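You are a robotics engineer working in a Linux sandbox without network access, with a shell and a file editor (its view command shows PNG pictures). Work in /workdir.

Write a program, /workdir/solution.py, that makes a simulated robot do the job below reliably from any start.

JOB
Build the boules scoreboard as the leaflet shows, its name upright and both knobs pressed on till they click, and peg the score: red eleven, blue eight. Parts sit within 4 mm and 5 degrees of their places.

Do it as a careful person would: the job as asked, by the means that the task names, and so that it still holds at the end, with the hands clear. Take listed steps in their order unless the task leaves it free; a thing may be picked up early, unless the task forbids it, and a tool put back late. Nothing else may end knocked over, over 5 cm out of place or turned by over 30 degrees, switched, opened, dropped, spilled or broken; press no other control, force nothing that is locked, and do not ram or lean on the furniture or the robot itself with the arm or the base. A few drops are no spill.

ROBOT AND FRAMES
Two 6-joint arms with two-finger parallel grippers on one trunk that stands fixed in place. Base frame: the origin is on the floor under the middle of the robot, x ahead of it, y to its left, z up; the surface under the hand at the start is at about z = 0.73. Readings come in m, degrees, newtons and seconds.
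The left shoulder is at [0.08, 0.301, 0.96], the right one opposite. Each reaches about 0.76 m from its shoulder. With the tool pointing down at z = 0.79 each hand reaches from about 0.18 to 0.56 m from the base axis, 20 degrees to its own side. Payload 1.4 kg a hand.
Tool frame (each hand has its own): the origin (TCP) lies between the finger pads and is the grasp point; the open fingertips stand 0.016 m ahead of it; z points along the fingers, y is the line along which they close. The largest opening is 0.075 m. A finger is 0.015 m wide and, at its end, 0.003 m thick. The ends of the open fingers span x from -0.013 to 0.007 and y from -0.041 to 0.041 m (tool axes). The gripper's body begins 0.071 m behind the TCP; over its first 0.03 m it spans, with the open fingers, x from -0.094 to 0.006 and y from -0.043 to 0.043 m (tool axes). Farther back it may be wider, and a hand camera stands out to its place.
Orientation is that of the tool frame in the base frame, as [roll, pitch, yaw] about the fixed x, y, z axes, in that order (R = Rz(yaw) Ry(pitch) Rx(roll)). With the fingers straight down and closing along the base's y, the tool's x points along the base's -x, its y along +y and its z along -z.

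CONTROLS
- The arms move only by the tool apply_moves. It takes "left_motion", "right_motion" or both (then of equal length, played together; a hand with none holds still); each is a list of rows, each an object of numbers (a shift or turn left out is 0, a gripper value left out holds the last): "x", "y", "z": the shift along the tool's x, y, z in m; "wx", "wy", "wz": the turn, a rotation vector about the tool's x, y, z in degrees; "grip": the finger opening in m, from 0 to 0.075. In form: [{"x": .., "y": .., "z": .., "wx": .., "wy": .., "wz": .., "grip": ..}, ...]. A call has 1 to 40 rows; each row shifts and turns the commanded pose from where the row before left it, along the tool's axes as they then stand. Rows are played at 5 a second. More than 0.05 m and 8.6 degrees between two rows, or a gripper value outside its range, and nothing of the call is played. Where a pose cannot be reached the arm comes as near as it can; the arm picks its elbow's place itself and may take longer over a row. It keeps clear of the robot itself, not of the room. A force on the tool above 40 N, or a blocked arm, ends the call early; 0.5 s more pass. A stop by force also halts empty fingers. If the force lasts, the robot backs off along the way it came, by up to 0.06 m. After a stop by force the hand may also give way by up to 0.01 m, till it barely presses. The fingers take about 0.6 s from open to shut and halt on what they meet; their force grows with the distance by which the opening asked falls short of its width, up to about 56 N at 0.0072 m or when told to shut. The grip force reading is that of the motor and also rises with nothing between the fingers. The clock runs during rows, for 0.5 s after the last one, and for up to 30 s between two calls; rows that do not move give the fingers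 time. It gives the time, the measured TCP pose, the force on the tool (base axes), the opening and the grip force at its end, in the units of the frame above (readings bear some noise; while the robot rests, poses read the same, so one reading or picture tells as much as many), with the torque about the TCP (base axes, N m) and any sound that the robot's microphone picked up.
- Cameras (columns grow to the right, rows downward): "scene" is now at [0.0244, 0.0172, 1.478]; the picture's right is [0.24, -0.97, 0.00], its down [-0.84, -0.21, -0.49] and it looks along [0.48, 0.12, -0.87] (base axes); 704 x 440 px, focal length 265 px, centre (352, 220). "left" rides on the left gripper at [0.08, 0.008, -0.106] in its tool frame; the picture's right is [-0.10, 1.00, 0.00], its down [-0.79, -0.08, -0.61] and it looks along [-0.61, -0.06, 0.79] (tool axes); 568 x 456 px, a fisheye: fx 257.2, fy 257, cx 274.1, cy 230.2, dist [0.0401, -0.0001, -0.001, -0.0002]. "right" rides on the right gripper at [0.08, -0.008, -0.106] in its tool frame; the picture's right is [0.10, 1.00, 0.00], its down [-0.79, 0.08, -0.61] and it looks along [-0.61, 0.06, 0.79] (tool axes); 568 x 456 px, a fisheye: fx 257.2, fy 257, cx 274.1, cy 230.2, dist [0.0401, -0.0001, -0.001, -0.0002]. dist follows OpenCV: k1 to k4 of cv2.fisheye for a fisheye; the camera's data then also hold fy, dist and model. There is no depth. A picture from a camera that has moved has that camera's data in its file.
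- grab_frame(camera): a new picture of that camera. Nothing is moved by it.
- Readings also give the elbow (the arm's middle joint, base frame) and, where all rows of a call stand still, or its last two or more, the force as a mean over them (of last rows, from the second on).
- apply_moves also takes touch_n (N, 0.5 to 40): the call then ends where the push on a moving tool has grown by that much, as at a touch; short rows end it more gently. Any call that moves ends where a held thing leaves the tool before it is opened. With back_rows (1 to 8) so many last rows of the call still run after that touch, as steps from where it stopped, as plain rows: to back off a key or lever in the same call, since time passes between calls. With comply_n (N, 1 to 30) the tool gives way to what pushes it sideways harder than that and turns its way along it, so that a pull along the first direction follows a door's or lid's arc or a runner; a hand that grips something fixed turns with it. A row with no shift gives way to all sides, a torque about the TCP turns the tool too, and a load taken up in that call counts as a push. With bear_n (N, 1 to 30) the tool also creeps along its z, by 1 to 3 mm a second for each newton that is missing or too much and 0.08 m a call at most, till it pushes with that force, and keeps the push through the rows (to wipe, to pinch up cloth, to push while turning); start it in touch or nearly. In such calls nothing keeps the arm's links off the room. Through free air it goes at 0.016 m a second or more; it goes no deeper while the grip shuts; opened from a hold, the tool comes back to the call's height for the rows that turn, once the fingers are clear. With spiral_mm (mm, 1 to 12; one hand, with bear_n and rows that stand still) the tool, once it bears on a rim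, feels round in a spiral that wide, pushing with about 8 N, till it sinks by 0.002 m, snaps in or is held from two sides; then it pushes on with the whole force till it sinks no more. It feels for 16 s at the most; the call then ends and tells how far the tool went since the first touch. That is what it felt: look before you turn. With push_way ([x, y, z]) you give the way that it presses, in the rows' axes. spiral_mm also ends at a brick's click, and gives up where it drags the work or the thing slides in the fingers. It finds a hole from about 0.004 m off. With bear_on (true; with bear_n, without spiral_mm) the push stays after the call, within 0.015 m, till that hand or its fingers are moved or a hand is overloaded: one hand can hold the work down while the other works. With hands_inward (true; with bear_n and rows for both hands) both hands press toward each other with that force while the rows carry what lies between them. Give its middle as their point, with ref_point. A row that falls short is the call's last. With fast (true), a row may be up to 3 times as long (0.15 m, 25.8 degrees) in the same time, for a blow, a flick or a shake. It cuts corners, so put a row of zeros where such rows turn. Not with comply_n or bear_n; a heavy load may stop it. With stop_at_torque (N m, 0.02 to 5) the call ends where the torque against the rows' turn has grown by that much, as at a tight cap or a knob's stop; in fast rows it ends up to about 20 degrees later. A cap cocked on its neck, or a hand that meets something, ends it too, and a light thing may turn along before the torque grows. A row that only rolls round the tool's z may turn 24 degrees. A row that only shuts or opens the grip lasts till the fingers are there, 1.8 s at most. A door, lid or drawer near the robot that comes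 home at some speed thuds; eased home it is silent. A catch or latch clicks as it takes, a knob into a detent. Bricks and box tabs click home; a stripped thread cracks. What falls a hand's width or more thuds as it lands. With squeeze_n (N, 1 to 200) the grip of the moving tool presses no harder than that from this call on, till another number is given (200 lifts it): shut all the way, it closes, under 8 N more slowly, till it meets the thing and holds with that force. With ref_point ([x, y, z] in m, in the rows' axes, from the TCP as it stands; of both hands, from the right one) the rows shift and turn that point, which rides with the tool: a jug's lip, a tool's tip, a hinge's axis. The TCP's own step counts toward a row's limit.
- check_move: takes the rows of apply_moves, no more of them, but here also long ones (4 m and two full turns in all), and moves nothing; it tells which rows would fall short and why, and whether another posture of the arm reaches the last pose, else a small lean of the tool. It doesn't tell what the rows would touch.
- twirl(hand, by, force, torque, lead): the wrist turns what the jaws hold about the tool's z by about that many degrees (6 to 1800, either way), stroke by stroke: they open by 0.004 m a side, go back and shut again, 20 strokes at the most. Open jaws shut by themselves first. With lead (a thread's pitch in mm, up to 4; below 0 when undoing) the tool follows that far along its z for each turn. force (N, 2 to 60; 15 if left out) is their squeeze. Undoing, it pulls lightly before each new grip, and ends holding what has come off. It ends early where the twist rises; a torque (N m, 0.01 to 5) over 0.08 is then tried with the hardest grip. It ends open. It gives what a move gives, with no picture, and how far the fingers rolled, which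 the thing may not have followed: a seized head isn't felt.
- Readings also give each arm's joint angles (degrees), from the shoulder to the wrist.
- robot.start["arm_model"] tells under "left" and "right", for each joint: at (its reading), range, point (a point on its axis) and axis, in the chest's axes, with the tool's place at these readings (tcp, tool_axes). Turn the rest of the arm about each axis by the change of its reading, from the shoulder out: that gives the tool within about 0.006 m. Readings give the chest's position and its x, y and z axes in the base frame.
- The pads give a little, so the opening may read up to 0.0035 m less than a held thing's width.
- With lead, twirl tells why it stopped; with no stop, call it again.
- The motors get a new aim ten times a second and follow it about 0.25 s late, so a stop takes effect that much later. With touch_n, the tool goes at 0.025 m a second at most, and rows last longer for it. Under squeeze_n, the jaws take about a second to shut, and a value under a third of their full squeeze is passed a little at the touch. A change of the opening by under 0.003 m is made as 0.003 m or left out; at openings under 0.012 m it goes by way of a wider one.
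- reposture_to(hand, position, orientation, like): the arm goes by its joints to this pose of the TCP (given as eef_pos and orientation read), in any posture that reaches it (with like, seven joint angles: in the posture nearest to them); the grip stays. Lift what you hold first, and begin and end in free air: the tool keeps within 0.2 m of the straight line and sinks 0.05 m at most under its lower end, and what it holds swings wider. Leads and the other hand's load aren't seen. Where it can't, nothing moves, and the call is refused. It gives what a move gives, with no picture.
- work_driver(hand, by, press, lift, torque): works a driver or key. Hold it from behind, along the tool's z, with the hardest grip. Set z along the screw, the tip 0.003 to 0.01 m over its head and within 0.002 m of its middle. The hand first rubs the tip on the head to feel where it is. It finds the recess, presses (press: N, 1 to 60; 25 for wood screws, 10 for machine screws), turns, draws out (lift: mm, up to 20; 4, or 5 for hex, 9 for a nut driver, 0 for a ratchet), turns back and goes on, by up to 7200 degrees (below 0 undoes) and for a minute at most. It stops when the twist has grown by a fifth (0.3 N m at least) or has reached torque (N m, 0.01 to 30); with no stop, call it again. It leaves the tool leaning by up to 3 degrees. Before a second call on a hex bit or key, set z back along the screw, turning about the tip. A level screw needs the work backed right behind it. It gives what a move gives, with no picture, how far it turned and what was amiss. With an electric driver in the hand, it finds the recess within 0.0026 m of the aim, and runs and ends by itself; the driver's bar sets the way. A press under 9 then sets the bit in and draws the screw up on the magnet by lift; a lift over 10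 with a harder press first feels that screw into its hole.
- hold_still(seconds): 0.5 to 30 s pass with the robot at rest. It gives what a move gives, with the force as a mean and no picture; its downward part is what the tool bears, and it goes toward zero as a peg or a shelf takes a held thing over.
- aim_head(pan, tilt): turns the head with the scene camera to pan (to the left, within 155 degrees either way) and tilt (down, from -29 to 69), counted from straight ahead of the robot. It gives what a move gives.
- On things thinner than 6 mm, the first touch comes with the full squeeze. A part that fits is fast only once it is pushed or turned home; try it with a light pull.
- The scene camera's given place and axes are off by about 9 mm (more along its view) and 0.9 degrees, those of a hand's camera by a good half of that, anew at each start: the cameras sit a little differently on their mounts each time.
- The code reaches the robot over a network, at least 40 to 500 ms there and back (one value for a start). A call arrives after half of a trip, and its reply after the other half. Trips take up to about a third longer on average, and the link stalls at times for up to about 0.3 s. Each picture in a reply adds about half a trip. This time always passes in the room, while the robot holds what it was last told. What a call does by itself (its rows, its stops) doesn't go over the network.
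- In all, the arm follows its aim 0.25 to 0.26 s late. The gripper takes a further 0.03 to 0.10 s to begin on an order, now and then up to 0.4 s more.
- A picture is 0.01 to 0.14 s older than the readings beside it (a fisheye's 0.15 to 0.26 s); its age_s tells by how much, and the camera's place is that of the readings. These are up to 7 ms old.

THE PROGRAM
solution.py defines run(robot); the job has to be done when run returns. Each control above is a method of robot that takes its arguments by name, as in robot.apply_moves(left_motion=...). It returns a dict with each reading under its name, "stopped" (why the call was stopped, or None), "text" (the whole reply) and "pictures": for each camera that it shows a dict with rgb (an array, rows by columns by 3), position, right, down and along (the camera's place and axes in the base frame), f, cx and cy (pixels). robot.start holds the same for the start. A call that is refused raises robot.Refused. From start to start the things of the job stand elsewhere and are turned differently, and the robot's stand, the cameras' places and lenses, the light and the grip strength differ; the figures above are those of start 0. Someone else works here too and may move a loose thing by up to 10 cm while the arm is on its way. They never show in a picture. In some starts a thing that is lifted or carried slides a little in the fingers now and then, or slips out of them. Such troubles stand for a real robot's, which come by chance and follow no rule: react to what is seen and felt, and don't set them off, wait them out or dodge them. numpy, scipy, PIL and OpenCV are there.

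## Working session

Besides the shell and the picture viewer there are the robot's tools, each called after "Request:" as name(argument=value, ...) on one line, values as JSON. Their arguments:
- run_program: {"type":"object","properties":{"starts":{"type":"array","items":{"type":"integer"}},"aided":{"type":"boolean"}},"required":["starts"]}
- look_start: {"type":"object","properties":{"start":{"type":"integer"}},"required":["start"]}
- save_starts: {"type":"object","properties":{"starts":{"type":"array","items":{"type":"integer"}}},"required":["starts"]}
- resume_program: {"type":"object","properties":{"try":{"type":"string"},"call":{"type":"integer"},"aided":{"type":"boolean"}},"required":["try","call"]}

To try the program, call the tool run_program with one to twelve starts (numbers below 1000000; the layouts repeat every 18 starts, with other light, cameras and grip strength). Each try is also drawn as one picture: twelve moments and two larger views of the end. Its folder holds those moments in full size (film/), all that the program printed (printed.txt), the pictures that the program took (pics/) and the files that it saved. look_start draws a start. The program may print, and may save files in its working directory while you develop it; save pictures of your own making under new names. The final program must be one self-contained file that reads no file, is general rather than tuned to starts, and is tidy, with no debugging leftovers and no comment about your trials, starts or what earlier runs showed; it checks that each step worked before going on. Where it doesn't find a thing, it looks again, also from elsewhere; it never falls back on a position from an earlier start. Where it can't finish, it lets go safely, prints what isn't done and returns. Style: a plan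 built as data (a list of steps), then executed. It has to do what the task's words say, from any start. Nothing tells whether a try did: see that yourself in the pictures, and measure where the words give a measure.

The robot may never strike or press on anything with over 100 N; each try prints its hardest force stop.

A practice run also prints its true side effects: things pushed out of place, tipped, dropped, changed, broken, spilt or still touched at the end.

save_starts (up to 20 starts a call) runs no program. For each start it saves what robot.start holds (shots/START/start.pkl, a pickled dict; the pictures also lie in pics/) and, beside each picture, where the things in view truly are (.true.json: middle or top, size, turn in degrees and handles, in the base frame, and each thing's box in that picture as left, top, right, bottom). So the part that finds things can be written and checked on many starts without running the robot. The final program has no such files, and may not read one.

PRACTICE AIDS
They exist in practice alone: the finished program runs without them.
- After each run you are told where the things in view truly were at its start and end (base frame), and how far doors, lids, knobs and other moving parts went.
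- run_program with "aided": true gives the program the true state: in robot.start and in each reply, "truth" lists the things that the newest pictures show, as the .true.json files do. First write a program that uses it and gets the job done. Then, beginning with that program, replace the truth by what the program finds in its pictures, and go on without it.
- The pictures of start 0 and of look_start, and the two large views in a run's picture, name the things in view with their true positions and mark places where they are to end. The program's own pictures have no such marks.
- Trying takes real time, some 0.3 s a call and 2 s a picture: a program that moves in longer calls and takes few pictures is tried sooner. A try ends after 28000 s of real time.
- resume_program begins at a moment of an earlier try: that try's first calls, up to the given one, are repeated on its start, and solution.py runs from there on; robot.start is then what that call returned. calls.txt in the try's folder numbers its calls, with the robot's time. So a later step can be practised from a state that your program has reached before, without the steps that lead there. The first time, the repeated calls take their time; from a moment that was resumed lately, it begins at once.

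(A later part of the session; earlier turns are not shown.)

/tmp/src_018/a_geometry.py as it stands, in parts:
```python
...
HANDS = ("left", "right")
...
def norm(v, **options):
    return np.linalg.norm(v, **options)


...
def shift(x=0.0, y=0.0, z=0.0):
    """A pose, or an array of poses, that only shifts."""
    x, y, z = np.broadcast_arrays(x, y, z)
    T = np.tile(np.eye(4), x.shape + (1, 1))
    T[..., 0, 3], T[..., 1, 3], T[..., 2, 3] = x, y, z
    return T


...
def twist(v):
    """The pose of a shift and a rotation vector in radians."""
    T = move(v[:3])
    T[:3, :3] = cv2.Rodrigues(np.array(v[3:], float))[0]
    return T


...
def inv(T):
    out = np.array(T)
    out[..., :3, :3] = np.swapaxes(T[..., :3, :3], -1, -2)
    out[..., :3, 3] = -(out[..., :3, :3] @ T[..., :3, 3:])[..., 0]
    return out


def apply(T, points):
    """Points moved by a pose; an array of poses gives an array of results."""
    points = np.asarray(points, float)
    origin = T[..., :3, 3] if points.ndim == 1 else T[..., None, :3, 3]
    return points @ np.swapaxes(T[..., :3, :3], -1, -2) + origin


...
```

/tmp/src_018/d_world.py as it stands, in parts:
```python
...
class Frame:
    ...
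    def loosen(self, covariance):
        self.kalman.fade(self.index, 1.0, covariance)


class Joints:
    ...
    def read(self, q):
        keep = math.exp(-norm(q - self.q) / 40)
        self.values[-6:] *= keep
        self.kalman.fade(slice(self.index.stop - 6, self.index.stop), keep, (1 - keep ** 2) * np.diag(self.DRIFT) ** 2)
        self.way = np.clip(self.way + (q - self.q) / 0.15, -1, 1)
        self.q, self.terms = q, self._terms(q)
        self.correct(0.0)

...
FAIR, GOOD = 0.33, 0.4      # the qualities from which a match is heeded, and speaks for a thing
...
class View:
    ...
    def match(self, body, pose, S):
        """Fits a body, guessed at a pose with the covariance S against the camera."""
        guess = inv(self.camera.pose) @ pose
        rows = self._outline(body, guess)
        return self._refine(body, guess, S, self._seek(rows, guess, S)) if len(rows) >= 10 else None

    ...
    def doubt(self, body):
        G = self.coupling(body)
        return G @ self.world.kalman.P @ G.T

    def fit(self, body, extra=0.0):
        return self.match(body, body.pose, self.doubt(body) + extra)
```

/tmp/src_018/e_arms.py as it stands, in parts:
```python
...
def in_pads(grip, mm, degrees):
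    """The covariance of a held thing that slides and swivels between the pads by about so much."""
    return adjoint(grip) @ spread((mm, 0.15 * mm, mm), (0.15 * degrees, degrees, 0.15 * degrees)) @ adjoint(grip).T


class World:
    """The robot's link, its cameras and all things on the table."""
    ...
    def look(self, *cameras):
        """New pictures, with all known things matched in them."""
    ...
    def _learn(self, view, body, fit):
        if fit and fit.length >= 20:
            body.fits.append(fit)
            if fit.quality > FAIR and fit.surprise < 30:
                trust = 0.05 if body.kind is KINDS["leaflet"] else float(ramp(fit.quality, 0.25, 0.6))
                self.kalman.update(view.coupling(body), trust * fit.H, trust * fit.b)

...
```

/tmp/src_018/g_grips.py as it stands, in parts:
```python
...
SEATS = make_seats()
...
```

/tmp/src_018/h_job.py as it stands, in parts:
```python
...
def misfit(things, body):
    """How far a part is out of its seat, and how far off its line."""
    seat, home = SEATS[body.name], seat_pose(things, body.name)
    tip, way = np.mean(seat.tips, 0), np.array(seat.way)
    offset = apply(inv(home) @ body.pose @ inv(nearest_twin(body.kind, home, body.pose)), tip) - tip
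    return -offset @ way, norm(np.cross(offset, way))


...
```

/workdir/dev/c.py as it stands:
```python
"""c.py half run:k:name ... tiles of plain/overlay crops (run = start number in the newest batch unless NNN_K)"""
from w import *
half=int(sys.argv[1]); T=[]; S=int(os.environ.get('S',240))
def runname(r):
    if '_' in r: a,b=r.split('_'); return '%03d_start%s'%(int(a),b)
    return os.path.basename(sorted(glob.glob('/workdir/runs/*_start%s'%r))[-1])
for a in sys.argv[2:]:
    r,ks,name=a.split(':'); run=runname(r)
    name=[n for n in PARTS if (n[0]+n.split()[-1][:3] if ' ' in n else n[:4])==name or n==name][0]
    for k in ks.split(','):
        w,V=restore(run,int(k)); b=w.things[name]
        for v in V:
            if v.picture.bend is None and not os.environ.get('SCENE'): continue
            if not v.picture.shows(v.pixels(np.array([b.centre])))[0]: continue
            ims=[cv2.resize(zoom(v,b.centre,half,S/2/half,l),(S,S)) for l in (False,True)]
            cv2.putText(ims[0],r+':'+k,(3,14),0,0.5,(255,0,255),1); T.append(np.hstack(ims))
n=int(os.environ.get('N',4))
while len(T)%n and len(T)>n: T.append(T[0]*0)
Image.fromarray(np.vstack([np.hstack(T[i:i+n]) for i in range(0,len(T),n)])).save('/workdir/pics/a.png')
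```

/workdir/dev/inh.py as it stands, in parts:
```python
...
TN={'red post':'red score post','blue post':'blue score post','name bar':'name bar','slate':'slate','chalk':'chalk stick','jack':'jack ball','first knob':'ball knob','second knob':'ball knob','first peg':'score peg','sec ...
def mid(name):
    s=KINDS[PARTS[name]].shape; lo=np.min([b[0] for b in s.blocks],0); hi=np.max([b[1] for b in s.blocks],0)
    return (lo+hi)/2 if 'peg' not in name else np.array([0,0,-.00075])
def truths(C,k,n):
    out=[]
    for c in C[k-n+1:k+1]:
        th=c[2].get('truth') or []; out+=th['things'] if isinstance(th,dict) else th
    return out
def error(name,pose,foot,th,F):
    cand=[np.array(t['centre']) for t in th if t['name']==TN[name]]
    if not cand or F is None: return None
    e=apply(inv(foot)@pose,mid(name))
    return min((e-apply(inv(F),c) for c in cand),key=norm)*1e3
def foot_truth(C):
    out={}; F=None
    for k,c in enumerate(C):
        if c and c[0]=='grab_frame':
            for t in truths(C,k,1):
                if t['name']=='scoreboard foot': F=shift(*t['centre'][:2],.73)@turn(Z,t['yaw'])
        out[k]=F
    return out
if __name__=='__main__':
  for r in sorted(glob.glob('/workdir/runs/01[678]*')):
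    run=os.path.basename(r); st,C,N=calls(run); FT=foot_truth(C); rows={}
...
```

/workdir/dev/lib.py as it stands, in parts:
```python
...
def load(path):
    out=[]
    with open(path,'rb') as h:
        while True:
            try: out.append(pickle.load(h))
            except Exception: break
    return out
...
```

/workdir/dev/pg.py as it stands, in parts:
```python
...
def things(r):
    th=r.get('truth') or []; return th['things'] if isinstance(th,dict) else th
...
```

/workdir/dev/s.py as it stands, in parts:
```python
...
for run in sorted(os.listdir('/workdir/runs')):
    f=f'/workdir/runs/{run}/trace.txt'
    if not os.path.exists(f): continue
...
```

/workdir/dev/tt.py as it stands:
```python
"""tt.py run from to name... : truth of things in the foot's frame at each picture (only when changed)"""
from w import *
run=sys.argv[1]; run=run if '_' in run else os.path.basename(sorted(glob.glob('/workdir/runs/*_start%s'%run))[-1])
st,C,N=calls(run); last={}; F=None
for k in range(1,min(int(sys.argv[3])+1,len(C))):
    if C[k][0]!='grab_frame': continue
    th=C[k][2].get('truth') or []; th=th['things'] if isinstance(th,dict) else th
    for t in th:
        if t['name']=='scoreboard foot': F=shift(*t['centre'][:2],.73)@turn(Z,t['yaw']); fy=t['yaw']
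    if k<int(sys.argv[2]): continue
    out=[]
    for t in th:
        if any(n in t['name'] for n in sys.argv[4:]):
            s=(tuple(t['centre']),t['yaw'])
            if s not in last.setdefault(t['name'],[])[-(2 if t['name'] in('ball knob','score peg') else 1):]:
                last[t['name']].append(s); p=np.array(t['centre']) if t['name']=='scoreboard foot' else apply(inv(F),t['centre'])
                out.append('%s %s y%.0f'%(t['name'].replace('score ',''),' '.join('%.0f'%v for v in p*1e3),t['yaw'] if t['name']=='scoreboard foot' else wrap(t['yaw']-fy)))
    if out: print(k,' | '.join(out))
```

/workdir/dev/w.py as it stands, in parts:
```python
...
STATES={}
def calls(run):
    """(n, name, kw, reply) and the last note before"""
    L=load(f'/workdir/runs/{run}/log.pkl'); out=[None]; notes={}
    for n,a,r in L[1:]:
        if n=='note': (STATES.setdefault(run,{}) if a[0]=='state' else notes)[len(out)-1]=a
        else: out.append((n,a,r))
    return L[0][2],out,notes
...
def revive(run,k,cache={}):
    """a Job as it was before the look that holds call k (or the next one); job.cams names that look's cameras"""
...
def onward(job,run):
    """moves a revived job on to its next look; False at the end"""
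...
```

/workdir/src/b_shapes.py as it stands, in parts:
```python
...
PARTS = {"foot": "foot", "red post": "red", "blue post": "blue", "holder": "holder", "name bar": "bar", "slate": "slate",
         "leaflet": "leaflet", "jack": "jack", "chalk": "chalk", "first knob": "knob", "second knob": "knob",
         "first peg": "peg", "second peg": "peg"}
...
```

View /workdir/pics/a.png

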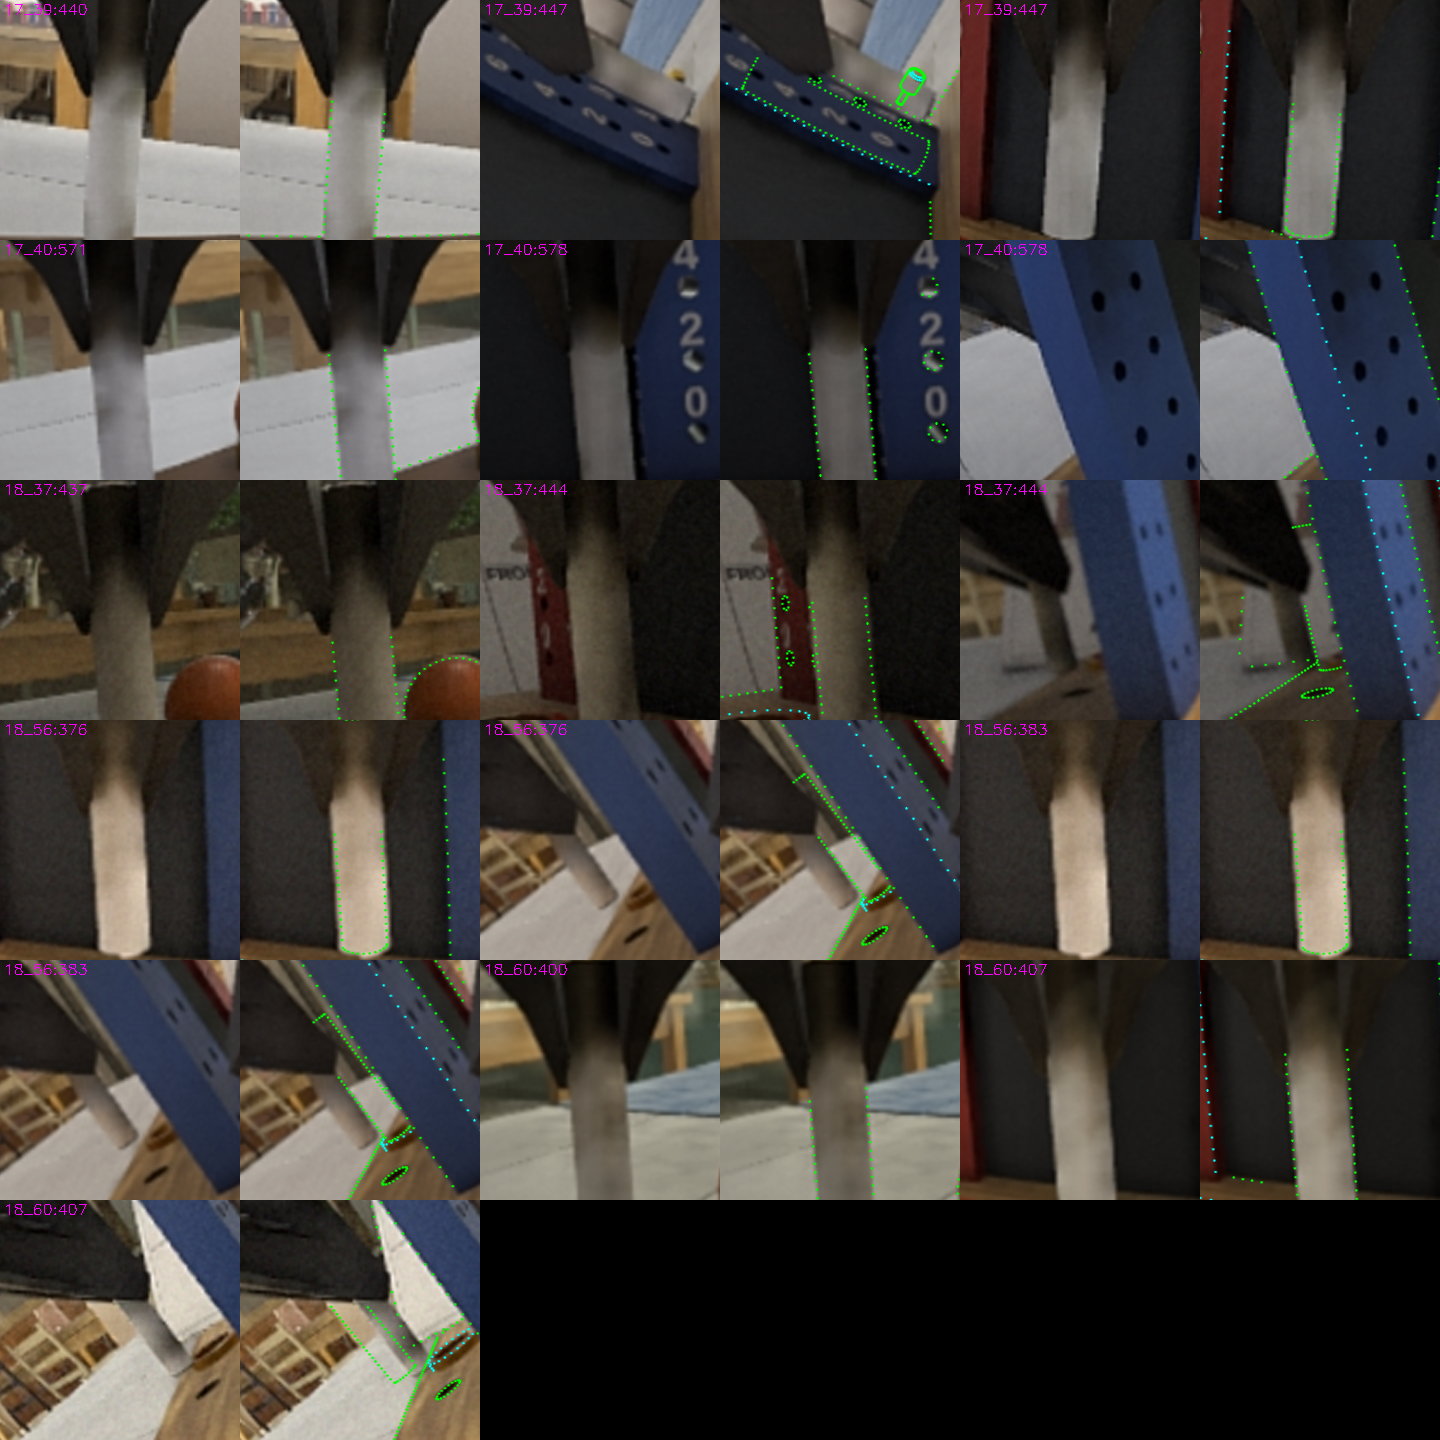

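```bash
cd /workdir/dev; cat > slides.py <<'E'
from inh import *
for r in sorted(glob.glob('/workdir/runs/01[678]*')):
    run=os.path.basename(r); st,C,N=calls(run); FT=foot_truth(C); SS=STATES[run]; last={}
    L=open(r+'/trace.txt').read().split('\n'); enters=[int(l.split()[0]) for l in L if ' enter ' in l]
    for k in sorted(N):
        if N[k][0]!='look': continue
        T=N[k][2]['things']; n=len(N[k][1]); S=SS[k-n-1]
        for hand,(name,_,grip) in zip(HANDS,S[2]['loads']):
            if name not in TN or FT[k] is None: last.pop(hand,None); continue
            tool=N[k][2]['tools'][hand]; A=T['foot'][0]@inv(FT[k])
            cand=[apply(inv(tool)@A,np.array(t['centre'])) for t in truths(C,k,n) if t['name']==TN[name]]
            if not cand: continue
            nominal=apply(inv(grip),mid(name)); p=min(cand,key=lambda c:norm(c-nominal))
            if norm(p-nominal)>0.05: continue
            k0,p0=last.get(hand,(0,nominal)); last[hand]=(k,p)
            d=(p-p0)*1e3
            if np.hypot(d[0],d[2])>4.5 and n==2: print(run[1:].replace('_start','_'),name,k0,k,'touched' if any(k0<=e<k for e in enters if k0) or any(e<k0 and k0-e<40 for e in enters) else '','tool',d.round().astype(int),'down',(-tool[2,:3]).round(1))
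E
python slides.py | awk '{print}' | grep -v touched
```

```text
16_21 red post 122 129  tool [4 2 2] down [ 1.  -0.   0.2]
16_26 second knob 341 346  tool [ 5 -2 -2] down [0.4 0.  0.9]
17_41 red post 90 95  tool [6 1 0] down [0.9 0.  0.5]
18_44 red post 96 103  tool [2 0 6] down [ 0.9 -0.   0.3]
18_53 red post 100 107  tool [7 1 4] down [ 0.9 -0.   0.3]
18_59 red post 86 91  tool [ 4  2 -1] down [0.9 0.  0.5]
18_60 first peg 563 569  tool [ 3  6 -5] down [ 0.6 -0.5  0.6]
```

```bash
cd /workdir; W=140 dev/f 53 360 424 chal | grep -v "observe\|se[0-9]"; cd dev;  N=3 python c.py 60 53:389,397,403,409:chal
```

```text
361 look left,right chal 78
361 take chalk left grip [0 -3 46] z[0 0.87 -0.5]
363 fingers 28.0 -> 28.1 force 0
366 look left chal 57
370 look left chal 56
372 gl [1 1.3 1.3] deg 0.2
373 gl [1.8 0.6 0.7] deg 0.3
374 gl [1 0.4 0.3] deg 0.1
375 fingers 0.0 -> 11.0 force 33
376 gl [-1.2 0.3 -3.6] deg 0.5
378 look left chal 51
378 insert chalk short 0 strength 11
384 look left,right chal 92/38 fpeg
389 look left,right chal 88/68
391 gl [-0.5 -0.4 2.3] deg 0.3 tip [0.5 -0.1 18.3] rot [0.1 0.2 -0.2]
391 enter chalk short 0 strength 11
392 stir 1.0N r2 tip [-0.1 -1.5 17.2] rot [-0.3 0.4 -0.2]
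393 stir 1.0N r2 tip [-1.5 -1.4 16.5] rot [-0.3 0.6 0.3]
394 stir 1.5N r3 tip [-0.6 -1.5 15.6] rot [-0.5 0.4 0]
397 look left,right chal 74/63
398 stir 2.0N r4 tip [-0.6 -2.3 19.7] rot [-0.5 0.4 0.3]
399 stir 1.0N r2 tip [1.1 -2.1 17.8] rot [-0.8 0.2 -0.1]
400 stir 1.0N r2 tip [0.7 -2.4 17] rot [-0.7 0.3 -0.1]
403 look left,right chal 77/68
404 stir 1.5N r3 tip [0.5 -1.9 19.8] rot [-0.6 0.4 -0]
405 stir 1.0N r2 tip [0.3 -1.3 18.8] rot [-0.2 0.3 -0.3]
406 stir 1.0N r2 tip [0 -1.7 18.6] rot [-0.4 0.2 -0]
409 look left,right chal 73/53
410 stir 1.5N r3 tip [-0.7 -2.1 20.7] rot [-0.4 0.3 0.2]
411 stir 2.0N r4 tip [-0.8 -4.1 16.2] rot [-0.9 0.3 0.2]
412 stir 1.0N r2 tip [-0.5 -2.9 15.3] rot [-0.5 0.3 0.2]
415 look left,right chal 70/57
415 withdraw chalk short 0 strength 11
416 gl [-2.8 4.7 -4] deg 1.6 tip [-3.1 -5.4 23.5] rot [-1.3 0.9 0.2]
420 look left,right chal 66/41 chalk off [-0.43
423 look left,right chal 65/42 chalk off [-0.84
```

View /workdir/pics/a.png

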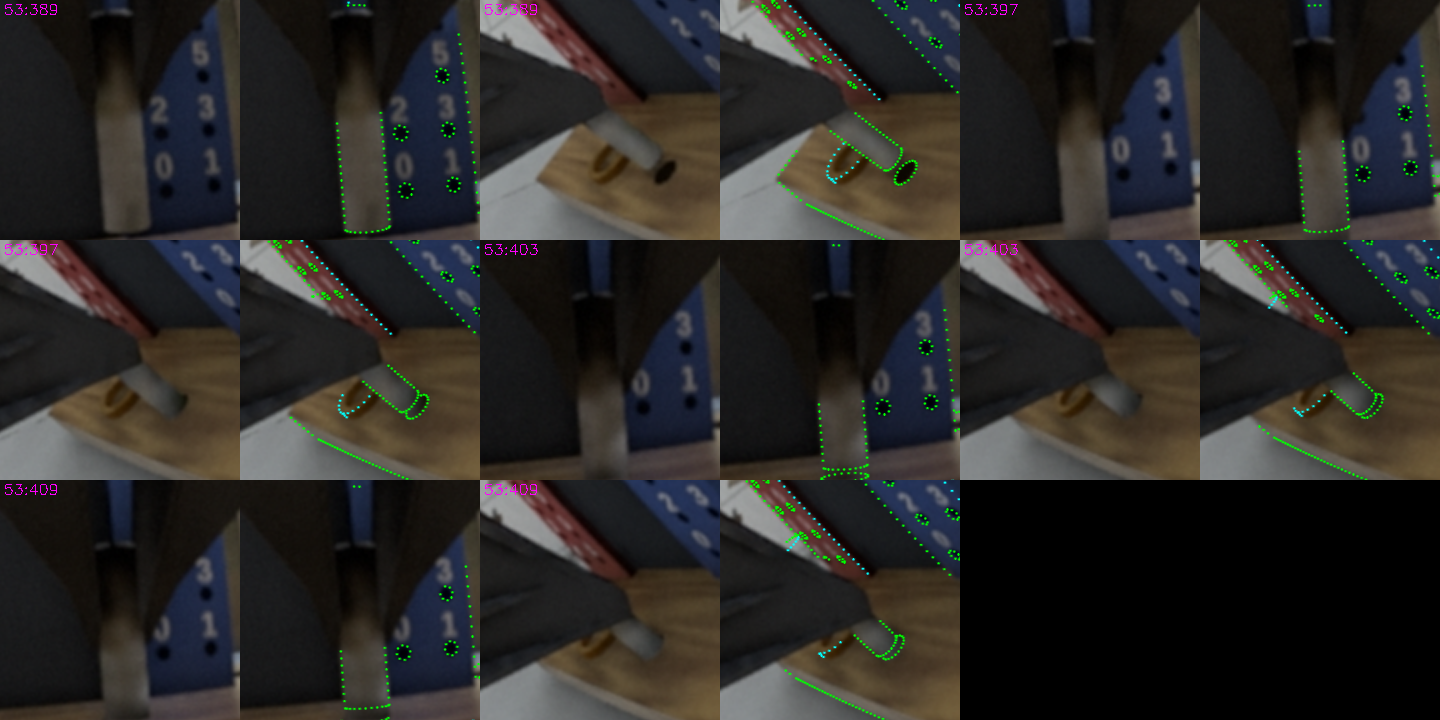

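```bash
cd /workdir/dev; cat > hb.py <<'E'
"""hb.py tag kinds [part/parts] : replays in-hand tracking; VAR=file patches the source"""
from inh import *
import pickle
if os.environ.get('VAR'): exec(open(os.environ['VAR']).read())
tag,kinds=sys.argv[1],sys.argv[2].split(','); part,parts=map(int,(sys.argv[3] if len(sys.argv)>3 else '0/1').split('/'))
res={}
for r in sorted(glob.glob('/workdir/runs/01[6789]*')+glob.glob('/workdir/runs/02*'))[part::parts]:
    run=os.path.basename(r)
    if os.environ.get('ONLY') and not any(run.endswith(o) for o in os.environ['ONLY'].split(',')): continue
    cache={run:calls(run)}; st,C,N=cache[run]; FT=foot_truth(C); SS=STATES[run]; ks=sorted(SS)
    L=open(r+'/trace.txt').read().split('\n'); moves=[int(l.split()[0]) for l in L if len(l.split())>3 and l.split()[0].isdigit() and l.split()[3] in('glide','stir','observe','insert','put')]
    job=None; prev=None; n=0
    for k in ks:
        loads=[l[0] for l in SS[k][2]['loads'] if l[0] and PARTS[l[0]] in kinds]
        fresh=any(e[1] in loads for e in SS[k][2]['events'])
        if not loads: job=None; continue
        name=loads[0]
        if job is None or fresh: job=revive(run,k+1,cache); n=0
        else:
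            n+=1
            if n>8: continue
            onward(job,run)
            b=job.things[name]; arm=next(a for a in job.world.arms if a.load is b)
            if any(prev<=m<=k for m in moves) or len(job.cams)==1: loosen_load(job,arm) if 'loosen_load' in globals() else b.loosen(in_pads(inv(b.rel),1.5,1.5))
        job.world.robot.n=k
        job.world.look(*job.cams); prev=k+1+len(job.cams)
        e=error(name,job.things[name].pose,job.things['foot'].pose,truths(C,prev,len(job.cams)),FT[prev])
        if e is not None and norm(job.things[name].centre-job.things['foot'].centre)<0.26 and len(job.cams)==2: res[run,name,prev]=e,n
        if os.environ.get('V'): print(run,name,prev,e if e is None else e.round(1),['%.0f/%.0f'%(f.quality*100,f.length) for f in job.things[name].fits])
    STATES.pop(run)
pickle.dump(res,open('/tmp/hb_%s_%d.pkl'%(tag,part),'wb'))
E
cat > hs.py <<'E'
import pickle,glob,sys,numpy as np
R={t:{k:v for f in glob.glob('/tmp/hb_%s_*.pkl'%t) for k,v in pickle.load(open(f,'rb')).items()} for t in sys.argv[1:]}
for kind in ('chalk','knob','jack','peg','post','bar','slate'):
    for t,r in R.items():
        E=np.array([v[0] for k,v in r.items() if kind in k[1]])
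        if len(E):
            n=np.linalg.norm(E,axis=1); seg={(k[0],k[1]) for k,v in r.items() if kind in k[1] and np.linalg.norm(v[0])>4.5}
            print('%-6s %-6s n %3d median %.1f p75 %.1f p90 %.1f >3: %3d >4.5: %3d >8: %3d  bad runs %d'%(kind,t,len(E),*np.percentile(n,[50,75,90]),(n>3).sum(),(n>4.5).sum(),(n>8).sum(),len(seg)))
import os
if os.environ.get('L'):
    r=R[sys.argv[-1]]; S={}
    for k,v in sorted(r.items()): S.setdefault(k[:2],[]).append((k[2],v[0]))
    for k,L in S.items():
        if max(np.linalg.norm(e) for _,e in L)>4.5 and os.environ['L'] in k[1]: print(*k,' '.join('%d:%s'%(j,','.join('%.0f'%v for v in e)) for j,e in L))
E
cat > hb.sh <<'E'
#!/bin/bash
cd /workdir/dev; rm -f /tmp/hb_$1_*.pkl
python hb.py $1 $2 0/2 & python hb.py $1 $2 1/2; wait
E
chmod +x hb.sh; time ./hb.sh base chalk; L=chalk python hs.py base
```

```text
chalk  base   n 123 median 4.8 p75 9.9 p90 15.6 >3:  80 >4.5:  65 >8:  44  bad runs 17
016_start18 chalk 451:-0,1,10 455:1,-0,10 464:1,-1,8 469:2,-3,3 472:2,-3,3 481:3,-4,3
016_start22 chalk 458:-5,-6,-3 464:-1,0,1
016_start25 chalk 645:-3,4,-1 650:-3,3,-1
016_start33 chalk 355:-4,1,0 359:-1,0,4 370:-1,-1,10 378:-2,0,10 382:-1,-1,10 392:-1,-1,12 399:-1,-1,15 403:-1,-1,14
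016_start35 chalk 388:-4,4,-2 392:-0,0,1
017_start36 chalk 573:1,-1,0 578:1,1,0 622:1,1,10 629:1,0,0 633:1,0,0
017_start39 chalk 447:-9,14,-5 451:-9,13,-4 460:-8,13,-4 467:0,-1,1 470:-0,-1,0
017_start40 chalk 578:-0,-6,3 583:0,-6,4 591:-1,-6,3 597:0,-6,3 600:-0,-6,3 608:-1,-6,3 614:0,2,0 619:0,2,0
017_start43 chalk 454:-4,2,-1 458:-4,3,-1 466:-3,3,-1 473:-5,4,-1 476:-1,0,1
017_start50 chalk 521:-4,-7,4 525:-5,-8,4 533:-6,-8,4 538:-3,-6,2 542:-3,-5,3 550:-4,-7,6 558:-4,-7,5
017_start51 chalk 332:3,-4,2 337:2,-5,2 346:0,-1,4
018_start37 chalk 444:-13,8,-2 449:-14,7,-2 457:-13,7,-2 463:-15,9,-3 467:-15,9,-2 477:-8,5,-3 483:-8,4,-2 522:0,0,-1 527:-0,-0,-2
018_start46 chalk 382:-5,3,-1 386:-0,-2,0
018_start49 chalk 384:3,-7,0 389:-2,-3,3 399:0,-3,1 406:-1,-0,0 411:0,-2,1 420:0,-2,1
018_start53 chalk 384:1,2,0 389:-0,-0,1 397:-0,-0,9 403:0,1,13 409:2,0,15 415:-4,-2,16 420:0,-0,16 423:-0,-0,16 565:-3,-17,-7 570:-3,-16,-12 582:-3,-14,-12
018_start56 chalk 383:-5,11,-4 387:-5,9,-5 398:-4,10,-2 404:-5,9,-5 407:-5,9,-5 416:0,-2,-2 421:1,-2,-2 427:-0,-5,-0 505:3,3,0 510:3,3,-1 518:-1,-1,-1
018_start60 chalk 407:4,-7,5 411:4,-7,4 419:5,-8,5 425:4,-7,4 430:-0,1,0
real	1m49.723s
user	2m56.482s
sys	0m2.028s
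```

```bash
cd /workdir/dev; cat > /tmp/v_none.py <<'E'
def _fl(self, body, views):
    for view in views: self._learn(view, body, view.fit(body))
World._follow_load=_fl
E
cat > /tmp/v_blind.py <<'E'
World._follow_load=lambda s,b,v: None
E
VAR=/tmp/v_none.py ./hb.sh none chalk; VAR=/tmp/v_blind.py ./hb.sh blind chalk;  L=chalk python hs.py base blind none; L=chalk python hs.py blind
```

```text
chalk  base   n 123 median 4.8 p75 9.9 p90 15.6 >3:  80 >4.5:  65 >8:  44  bad runs 17
chalk  blind  n 123 median 1.7 p75 2.6 p90 3.4 >3:  20 >4.5:   4 >8:   0  bad runs 4
chalk  none   n 123 median 4.5 p75 7.2 p90 10.0 >3:  76 >4.5:  59 >8:  25  bad runs 16
016_start18 chalk 451:-0,1,10 455:1,-0,10 464:1,-1,8 469:2,-3,3 472:2,-3,3 481:3,-4,3
016_start22 chalk 458:-5,-6,-3 464:-5,-6,-3
016_start25 chalk 645:-3,4,-1 650:-3,3,-1
016_start33 chalk 355:-1,-1,8 359:-1,-0,8 370:-1,-1,10 378:-2,0,10 382:-1,-1,10 392:-1,-1,12 399:-0,-2,16 403:0,-2,15
016_start35 chalk 388:-4,4,-2 392:-3,5,-2
017_start36 chalk 573:1,-1,0 578:1,1,0 622:1,1,10 629:0,-0,2 633:1,0,1
017_start38 chalk 391:6,-5,3 396:6,-5,2
017_start40 chalk 578:-0,-6,3 583:0,-6,4 591:-1,-6,3 597:0,-6,3 600:-0,-6,3 608:-1,-6,3 614:-0,-6,3 619:0,-6,3
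017_start43 chalk 454:-4,2,-1 458:-4,3,-1 466:-3,3,-1 473:-5,4,-1 476:-5,4,-0
017_start50 chalk 521:-0,-1,1 525:-1,-2,2 533:-1,-2,2 538:-1,-3,2 542:-2,-3,3 550:-2,-4,6 558:-2,-5,9
017_start51 chalk 332:3,-4,2 337:2,-5,2 346:0,-1,4
018_start46 chalk 382:-5,3,-1 386:-4,2,-2
018_start49 chalk 384:1,0,1 389:-4,4,2 399:1,-3,0 406:-1,-0,0 411:0,-2,1 420:0,-2,0
018_start53 chalk 384:0,-0,1 389:-0,0,1 397:-0,1,7 403:-0,1,12 409:2,0,15 415:-4,-2,16 420:0,0,16 423:0,0,16 565:1,-0,0 570:1,0,0 582:0,-0,0
018_start56 chalk 383:3,2,-4 387:1,-0,-4 398:1,0,-2 404:-1,2,-2 407:-1,2,-2 416:-4,8,-3 421:-2,6,-2 427:-3,3,-5 505:-3,-7,-0 510:-3,-7,1 518:-3,-6,1
018_start60 chalk 407:4,-7,5 411:4,-7,4 419:5,-8,5 425:4,-7,4 430:3,-6,4
chalk  blind  n 123 median 1.7 p75 2.6 p90 3.4 >3:  20 >4.5:   4 >8:   0  bad runs 4
017_start36 chalk 573:1,-1,1 578:1,0,1 622:1,1,5 629:1,1,4 633:1,1,4
017_start40 chalk 578:-0,-4,2 583:0,-4,2 591:-1,-4,1 597:-0,-4,1 600:-0,-4,1 608:-1,-4,1 614:-0,-3,1 619:-0,-3,1
018_start49 chalk 384:1,0,0 389:-4,3,1 399:0,-2,-1 406:-1,-0,-1 411:0,-1,-0 420:0,-1,-1
018_start53 chalk 384:-0,-1,-2 389:-0,0,-2 397:-1,-0,-2 403:-1,-1,-2 409:1,-1,-2 415:-5,-4,-2 420:-1,-0,-2 423:-0,-0,-2 565:1,1,-3 570:1,1,-3 582:0,1,-3
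```

```bash
cd /workdir/dev; (./hb.sh base2 peg,jack,knob,red,blue,bar,slate; VAR=/tmp/v_blind.py ./hb.sh blind2 peg,jack,knob,red,blue,bar,slate; python hs.py base2 blind2) > /tmp/hb2.txt 2>&1; cat /tmp/hb2.txt
```

```text
Still running in the background as job /tmp/bash_jobs.1000/adc19829d577 (pid 17219).
```

```bash
cat /tmp/hb2.txt; cd /workdir/dev; L=" " python hs.py base2 | tail -n +7 | cut -c1-200
```

```text
knob   base2  n 121 median 1.3 p75 1.7 p90 2.9 >3:  12 >4.5:   6 >8:   0  bad runs 3
knob   blind2 n 124 median 1.9 p75 2.8 p90 4.4 >3:  24 >4.5:  12 >8:   7  bad runs 5
jack   base2  n  61 median 1.2 p75 1.7 p90 4.1 >3:   8 >4.5:   5 >8:   0  bad runs 3
jack   blind2 n  61 median 1.8 p75 3.3 p90 5.0 >3:  18 >4.5:  11 >8:   0  bad runs 3
peg    base2  n 108 median 0.8 p75 1.4 p90 3.0 >3:  11 >4.5:   6 >8:   0  bad runs 5
peg    blind2 n 108 median 1.7 p75 3.1 p90 4.3 >3:  28 >4.5:  11 >8:   0  bad runs 5
post   base2  n 150 median 1.0 p75 1.4 p90 2.6 >3:  14 >4.5:   6 >8:   3  bad runs 4
post   blind2 n 150 median 1.5 p75 2.4 p90 4.7 >3:  31 >4.5:  20 >8:   4  bad runs 11
bar    base2  n  63 median 1.2 p75 1.4 p90 2.0 >3:   0 >4.5:   0 >8:   0  bad runs 0
bar    blind2 n  63 median 1.6 p75 2.1 p90 2.8 >3:   6 >4.5:   4 >8:   0  bad runs 3
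slate  base2  n  14 median 1.9 p75 2.4 p90 4.6 >3:   3 >4.5:   3 >8:   0  bad runs 3
slate  blind2 n  14 median 2.9 p75 3.6 p90 5.1 >3:   6 >4.5:   3 >8:   0  bad runs 2
016_start19 first knob 285:1,7,-0 293:-0,6,-0 299:-3,2,0 303:-1,3,0
016_start23 red post 97:0,-2,1 101:0,-2,1 113:-2,-12,1 120:-2,-12,1
016_start26 first peg 485:0,5,-1 490:1,4,-1
016_start29 second knob 766:1,2,-0 780:-1,1,-0 785:2,4,1 789:2,3,0 799:-0,2,-0 883:-0,1,0 887:-0,2,-0 929:-1,2,-1 936:-0,2,-0 939:-0,1,0 986:0,2,-1 992:0,1,0 995:0,1,0 1005:0,1,0 1010:-0,1,0 1014:0,2,
017_start40 first peg 736:-1,4,-0 741:-1,3,-0
017_start40 second knob 478:-2,-1,4 486:-0,0,5 492:-0,-0,5 533:-1,1,0 537:-1,1,-0
017_start41 blue post 141:1,-5,-0 145:1,-4,1 158:0,-5,0
017_start47 red post 147:74,-57,1 213:-0,1,-0 217:0,0,0
018_start49 first peg 496:2,4,-0 501:2,5,-1
018_start49 second peg 541:-1,5,0 544:0,-0,-1
018_start59 red post 91:-0,-2,1 95:-1,-2,-0 107:1,-5,-1
018_start60 second peg 639:-1,5,-1 643:1,1,-0
```

```bash
cd /workdir/dev; cat > /tmp/v_dbg.py <<'E'
def _fl(self, body, views):
    for view in views:
        f=view.fit(body); P=body.rel; S=view.doubt(body)
        self._learn(view, body, f)
        if f: print('   ','own' if view.camera.parent is body.parent else 'other','q %.2f len %.0f sur %.0f'%(f.quality,f.length,f.surprise),'shift',(f.shift[:3]*1e3).round(1),np.degrees(f.shift[3:]).round(1),'sig',(np.sqrt(np.diag(S))[:3]*1e3).round(1),np.degrees(np.sqrt(np.diag(S))[3:]).round(1),'eye',(inv(inv(view.camera.pose)@body.pose)[:3,3]*1e3).round())
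World._follow_load=_fl
E
V=1 ONLY=t40,t60,t22,t46 VAR=/tmp/v_dbg.py python hb.py x chalk | head -70 | cut -c1-170 | awk '/^0/{c[$1]++} {buf=buf $0 "\n"} /^0/{if(c[$1]<=3) printf "%s", buf; buf=""}'
```

```text
    own q 0.51 len 188 sur 13 shift [-0.4 -5.5 -5.8] [-3.6  0.2  0. ] sig [0.5 2.9 2.1] [2.6 0.9 0.9] eye [ -12. -127.   58.]
016_start22 chalk 452 [-2.2  0.2 -6.2] ['51/188']
    own q 0.64 len 185 sur 8 shift [-0.3 -3.2  3.5] [-0.9  0.3 -0. ] sig [0.4 2.2 1.5] [2.4 0.5 0.9] eye [ -12. -125.   52.]
    other q 0.13 len 103 sur 8 shift [ 0.1  0.8 -0.4] [-4.4  0.3 -0. ] sig [0.3 0.8 0.3] [2.1 0.3 0.9] eye [209.  25.  65.]
016_start22 chalk 458 [-4.7 -5.8 -3.1] ['64/185', '13/103']
    own q 0.69 len 185 sur 2 shift [ 0.1  0.3 -0.2] [ 0.1 -0.1  0. ] sig [0.1 0.8 0.2] [2.1 0.3 0.9] eye [ -12. -125.   53.]
    other q 0.11 len 99 sur 3 shift [ 0.1  0.6 -0. ] [ 2.9 -0.2  0. ] sig [0.2 0.7 0.2] [1.9 0.3 0.9] eye [217.  23.  70.]
016_start22 chalk 464 [-5.3 -6.  -3.3] ['69/185', '11/99']
    own q 0.68 len 159 sur 2 shift [ 0.  -1.8  1.7] [-1.1 -0.1  0. ] sig [0.5 3.  2.1] [2.6 0.9 0.9] eye [  -5. -130.   50.]
017_start40 chalk 571 [1.3 0.4 0.8] ['68/159']
    own q 0.87 len 160 sur 0 shift [ 0.  -0.3  0.2] [ 0.   0.1 -0. ] sig [0.3 2.1 1.5] [2.5 0.4 0.9] eye [  -5. -130.   50.]
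017_start40 chalk 578 [-0.3 -5.7  3.5] ['87/160']
    own q 0.84 len 160 sur 1 shift [ 0.  -0.1  0.1] [ 0.4 -0.   0. ] sig [0.1 0.9 0.2] [2.2 0.3 0.9] eye [  -5. -130.   50.]
017_start40 chalk 583 [ 0.1 -6.1  3.5] ['84/160']
    own q 0.57 len 170 sur 4 shift [ 0.4  1.9 -2.5] [-0.9 -0.7  0. ] sig [0.5 2.9 2.1] [2.6 0.9 0.9] eye [   6. -132.   30.]
018_start46 chalk 376 [-0.2  1.  -2.3] ['57/170']
    own q 0.85 len 158 sur 9 shift [-0.5  4.   0.7] [0.5 0.4 0. ] sig [0.3 2.4 1.5] [2.8 0.5 0.9] eye [   6. -136.   30.]
    other q 0.28 len 98 sur 25 shift [ 0.3 -7.4  0.4] [-9.7 -0.4  0. ] sig [0.2 1.5 0.2] [2.5 0.3 0.9] eye [-226.  -35.   99.]
018_start46 chalk 382 [-4.8  2.7 -1.2] ['85/158', '28/98']
    own q 0.86 len 158 sur 3 shift [-0.  -0.4  0.1] [-1.1  0.1  0. ] sig [0.1 1.5 0.2] [2.5 0.3 0.9] eye [   6. -136.   28.]
    other q 0.35 len 104 sur 27 shift [ 0.3 -6.6  0.4] [-9.7 -0.5  0. ] sig [0.2 1.3 0.2] [2.2 0.3 0.9] eye [-224.  -44.  102.]
018_start46 chalk 386 [-3.9  1.6 -1.6] ['86/158', '35/104']
    own q 0.58 len 139 sur 7 shift [-0.   1.2  5.5] [ 1.   0.3 -0. ] sig [0.6 3.  2.1] [2.6 0.9 0.9] eye [  -5. -127.   48.]
018_start60 chalk 401 [-3.1 -0.5  4.7] ['58/139']
    own q 0.86 len 169 sur 7 shift [ 0.  -2.5 -3.6] [-0.5 -0.1 -0. ] sig [0.3 2.2 1.5] [2.5 0.5 0.9] eye [  -5. -125.   51.]
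    other q 0.38 len 86 sur 21 shift [-0.2 -5.1  2.1] [ 2.8 -0.1  0. ] sig [0.2 1.7 0.6] [2.3 0.3 0.9] eye [262. -45.  44.]
018_start60 chalk 407 [ 4.2 -6.7  4.6] ['86/169', '38/86']
    own q 0.86 len 186 sur 1 shift [0. 0. 0.] [-0. -0.  0.] sig [0.1 0.5 0.2] [1.  0.3 0.9] eye [  -5. -118.   54.]
    other q 0.33 len 87 sur 5 shift [0.  0.1 0. ] [ 0.7 -0.   0. ] sig [0.2 0.4 0.2] [1.  0.2 0.9] eye [261. -55.  50.]
018_start60 chalk 411 [ 4.1 -7.1  3.9] ['86/186', '33/87']
```

```bash
cd /workdir/dev; cat > /tmp/v_a.py <<'E'
LEAST=float(os.environ.get('LEAST',0.72)); UP=float(os.environ.get('UP',0.003)); OTHER=float(os.environ.get('OTHER',FAIR))
def _fl(self, body, views):
    doubts = {view: view.doubt(body) for view in views}
    least = LEAST if body.name=='chalk' else OTHER
    def story(order, leeway):
        pose, surprise = body.pose, 0.0
        for view in order:
            fit = view.match(body, pose, leeway + doubts[view])
            if fit and fit.length >= 20 and fit.quality > least:
                pose, surprise = pose @ twist(fit.shift), surprise + fit.surprise
                leeway = np.linalg.solve(np.eye(6) + leeway @ fit.H, leeway)
        fits = filter(None, (view.match(body, pose, 0.2 * doubts[view]) for view in views))
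        return sum(fit.merit for fit in fits) - 0.1 * surprise, pose, leeway
    fits = filter(None, (view.fit(body) for view in views))
    if any(fit.length > 40 and (fit.quality < 0.6 or fit.surprise > 12) for fit in fits):
        slides = [story(order, in_pads(inv(body.rel), 4 * scale, 7 * scale))
                  for scale in (1, 2.5) for order in itertools.permutations(views)]
        slides = [s for s in slides if (s[1] @ inv(body.rel) - body.parent.pose)[2, 3] < UP]
        merit, pose, leeway = max(slides, key=lambda slide: slide[0], default=(-99,0,0))
        if merit > story(views, np.zeros((6, 6)))[0] + 1.6:
            body.rel = inv(body.parent.pose) @ pose
            body.loosen(leeway)
    for view in views:
        fit=view.fit(body)
        if fit and fit.quality>least: self._learn(view, body, fit)
World._follow_load=_fl
if os.environ.get('STILL'):
    def loosen_load(job,arm):
        b=arm.load
        if not (job.table and misfit(job.things,b)[0] < SEATS[b.name].depth+0.002 and misfit(job.things,b)[1]<0.01): b.loosen(in_pads(inv(b.rel),1.5,1.5))
E
export VAR=/tmp/v_a.py; UP=1 ./hb.sh a72 chalk;  STILL=1 ./hb.sh a72us chalk; LEAST=0.8 STILL=1 ./hb.sh a80us chalk; L=chalk python hs.py blind a72 a80us a72us
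```

```text
chalk  blind  n 123 median 1.7 p75 2.6 p90 3.4 >3:  20 >4.5:   4 >8:   0  bad runs 4
chalk  a72    n 123 median 3.1 p75 4.8 p90 7.7 >3:  64 >4.5:  33 >8:  11  bad runs 11
chalk  a80us  n 123 median 3.0 p75 5.1 p90 13.9 >3:  60 >4.5:  35 >8:  16  bad runs 11
chalk  a72us  n 123 median 3.0 p75 5.1 p90 13.9 >3:  61 >4.5:  35 >8:  16  bad runs 12
016_start18 chalk 451:-2,4,-1 455:-2,3,-1 464:-2,3,-2 469:-3,4,-2 472:-3,4,-1 481:-2,5,-1
016_start33 chalk 355:-6,2,0 359:-1,-0,3 370:-1,-1,3 378:-1,0,3 382:-1,-1,2 392:-1,-0,3 399:-1,-2,4 403:-1,-1,3
017_start36 chalk 573:-0,2,-0 578:-0,4,-1 622:1,1,5 629:1,0,0 633:1,0,0
017_start40 chalk 578:-0,-6,3 583:0,-6,3 591:-1,-6,3 597:0,-6,3 600:-0,-6,3 608:-1,-6,3 614:-0,-5,3 619:0,2,-3
017_start41 chalk 366:-1,-3,2 370:-2,-3,3 379:-2,-3,2
017_start50 chalk 521:3,4,-1 525:3,3,-1 533:2,3,-1 538:3,3,-1 542:2,3,-1 550:2,2,-1 558:3,2,-1
017_start51 chalk 332:0,1,-0 337:-1,1,-0 346:0,-1,-8
018_start37 chalk 444:-13,8,-2 449:-14,8,-2 457:-14,8,-2 463:-16,9,-3 467:-15,9,-3 477:-15,10,-2 483:-17,10,-3 522:0,0,-1 527:-0,0,-3
018_start49 chalk 384:-0,2,0 389:-5,5,0 399:-1,1,-2 406:-0,1,-2 411:-0,-2,0 420:0,-2,0
018_start53 chalk 384:1,2,0 389:1,3,0 397:1,3,1 403:-0,0,-0 409:1,-0,-1 415:-5,-4,-1 420:-0,0,-1 423:0,0,-1 565:1,1,-3 570:1,1,-3 582:0,0,-3
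018_start56 chalk 383:-6,12,-4 387:-6,11,-5 398:-3,12,-5 404:-6,12,-6 407:-6,13,-6 416:-6,13,-6 421:-6,14,-6 427:-6,9,-10 505:0,0,2 510:1,-0,3 518:-1,-2,-4
018_start63 chalk 344:-5,3,-1 348:-0,-1,1
```

```bash
cd /workdir/dev; cat /tmp/v_a.py | sed 's/^            if fit and fit.length >= 20 and fit.quality > least:/            if fit: print("     story", "own" if view.camera.parent is body.parent else "other", "q %.2f len %.0f sur %.0f"%(fit.quality,fit.length,fit.surprise), (fit.shift[:3]*1e3).round(1), np.degrees(fit.shift[3:]).round(1))\n&/; s/^        if merit > story(views, np.zeros((6, 6)))\[0\] + 1.6:/        print("  merits",[round(s[0],1) for s in slides], story(views, np.zeros((6, 6)))[0])\n&/' > /tmp/v_b.py; V=1 ONLY=t56,t37 VAR=/tmp/v_b.py python hb.py x chalk | cut -c1-170 | awk '/^0/{c[$1]++} {buf=buf $0 "\n"} /^0/{if(c[$1]<=2) printf "%s", buf; buf=""}'
```

```text
     story own q 0.68 len 152 sur 1 [0.1 2.  1.3] [-1.9  0.2 -0. ]
     story own q 0.35 len 189 sur 10 [  5.2  11.7 -10.9] [-4.1 -1.8 -0.7]
     story own q 0.49 len 129 sur 12 [0.  0.3 7.4] [ 0.7  0.  -0. ]
  merits [2.5, 2.5] 2.465539927139456
     story own q 0.49 len 129 sur 12 [0.  0.3 7.4] [ 0.7  0.  -0. ]
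018_start37 chalk 437 [-0.8  0.5 -0.5] []
     story own q 0.79 len 148 sur 11 [ 0.6 17.  -1.3] [13.5 -0.2 -0.1]
     story other q 0.57 len 42 sur 12 [ 0.1 -1.1  3.7] [-12.    0.5  -0.1]
     story other q 0.75 len 59 sur 12 [-0.6 14.9  3.6] [-0.4  0.8  0. ]
     story own q 0.84 len 140 sur 12 [ 1.2 -1.1 -4.8] [-3.1 -0.5 -0.1]
     story own q 0.83 len 147 sur 9 [ 0.6 16.2 -1.6] [ 2.5  0.1 -0.1]
     story other q 0.59 len 44 sur 3 [ 0.1 -1.3  3.6] [-2.9  0.1 -0. ]
     story other q 0.64 len 45 sur 5 [-1.9 15.1  3.4] [-3.7  1.6  0.1]
     story own q 0.83 len 147 sur 9 [ 0.6 16.2 -1.6] [ 2.5  0.1 -0.1]
     story own q 0.84 len 152 sur 1 [0.2 3.3 0.9] [ 1.3  0.1 -0. ]
     story other q 0.56 len 66 sur 23 [-0.1 11.3  2.4] [-1.4  0.8 -0. ]
  merits [3.1, 4.1, 5.5, 5.5] 3.6084904745344333
     story own q 0.84 len 152 sur 1 [0.2 3.3 0.9] [ 1.3  0.1 -0. ]
     story other q 0.56 len 66 sur 23 [-0.1 11.3  2.4] [-1.4  0.8 -0. ]
018_start37 chalk 444 [-13.3   8.1  -2.3] ['83/146']
     story own q 0.27 len 233 sur 39 [  6.4 -17.9  -2.3] [-9.  -2.9 -0.3]
     story own q 0.26 len 251 sur 17 [  7.9 -34.2 -12.6] [-32.   -3.9  -0.6]
     story own q 0.48 len 175 sur 12 [-0.1 -1.7 -7.4] [-1.3  0.2  0. ]
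  merits [1.8, 1.8] 1.8166397964528906
     story own q 0.48 len 175 sur 12 [-0.1 -1.7 -7.4] [-1.3  0.2  0. ]
018_start56 chalk 375 [-0.2  0.5  0.2] []
     story own q 0.85 len 126 sur 11 [ 1.5 13.6 -3.3] [ 8.3 -0.8 -0.1]
     story other q 0.48 len 103 sur 4 [-0.   1.2  2.6] [-5.2  0.2 -0. ]
     story other q 0.86 len 110 sur 15 [ 0.3 14.2 -0.3] [-0.1  0.1 -0. ]
     story own q 0.86 len 128 sur 11 [ 1.2 -0.7 -3.3] [ 0.9 -0.2 -0.1]
     story own q 0.87 len 128 sur 8 [ 1.6 14.7 -3.5] [ 8.5 -0.9 -0.1]
     story other q 0.85 len 112 sur 10 [-0.1 -0.2  3.5] [-8.7  0.8 -0.1]
     story other q 0.86 len 110 sur 8 [ 0.6 14.1 -0.2] [-0.2 -0.  -0.1]
     story own q 0.86 len 128 sur 10 [ 0.9 -0.5 -3.4] [ 0.8 -0.  -0.1]
     story own q 0.87 len 135 sur 1 [0.3 1.9 0.3] [ 1.7 -0.1 -0. ]
     story other q 0.86 len 111 sur 32 [ 0.1 12.2 -0.9] [-1.7  0.3 -0. ]
  merits [3.9, 3.6, 8.2, 4.4] 6.48172065063533
     story own q 0.87 len 135 sur 1 [0.3 1.9 0.3] [ 1.7 -0.1 -0. ]
     story other q 0.86 len 111 sur 32 [ 0.1 12.2 -0.9] [-1.7  0.3 -0. ]
018_start56 chalk 383 [-5.6 12.3 -4. ] ['86/127', '80/116']
```

```bash
cd /workdir/dev; export VAR=/tmp/v_a.py; (STILL=1 ./hb.sh us2 peg,jack,knob,red,blue,bar;  OTHER=0.5 UP=1 ./hb.sh o50 peg,jack,knob,red,blue,bar; python hs.py base2 us2 o50) > /tmp/hb3.txt 2>&1 &
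cd /workdir; grep -n "no grip\|NoGrip\|won't go" runs/018_start44/trace.txt | head -8 | cut -c1-150; n=$(grep -m1 "no grip takes the second" runs/018_start44/trace.txt | awk '{print $1}'); W=130 dev/f 44 $((n-45)) $((n+12)) speg,fpeg | grep -v "se[0-9]\|gl \|stir" | head -60; grep site runs/018_start44/trace.txt; cd dev; python tt.py 44 1 2000 foot | awk 'NR<3||NR%3==0'
```

```text
397: 484 1360 2252     ! insert Trouble("the jack won't go in")
398: 484 1360 2252    ! bring Trouble("the jack won't go in")
399: 484 1360 2252   ! place Trouble("the jack won't go in")
475: 587 1690 2699    ! bring NoGrip('no grip takes the second peg to its place')
476: 587 1690 2699   ! place NoGrip('no grip takes the second peg to its place')
479: 587 1690 2702    ! bring NoGrip('no grip takes the second peg to its place')
480: 587 1690 2702   ! place NoGrip('no grip takes the second peg to its place')
483: 587 1690 2705    ! bring NoGrip('no grip takes the second peg to its place')
543 look left,right speg 8
543 take first peg left grip [0 9 -18] z[0 -0.71 0.71]
546 fingers 30.0 -> 30.7 force 0
549 look left fpeg 77
553 look left fpeg 64
558 fingers 0.0 -> 12.9 force 36
561 look left fpeg 53
561 insert first peg short 0 strength 18
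563 observe right
568 look left,right
573 look left,right
576 enter first peg short 0 strength 17
582 relax tip [-0.6 -0.3 2.9] rot [0.2 -0.3 -0.1]
582 release left
583 fingers 28.9 -> 29.0 force 0
584 verify first peg
587 look left,right
587 stand_down
  21   59  465  site [ 0.4  -0.03] -119.99999999999999
  21   59  465  clear_site
6 scoreboard foot 442 182 745 y75
67 scoreboard foot 442 183 770 y75
73 scoreboard foot 404 -14 774 y-120
156 scoreboard foot 400 -13 745 y-121
```

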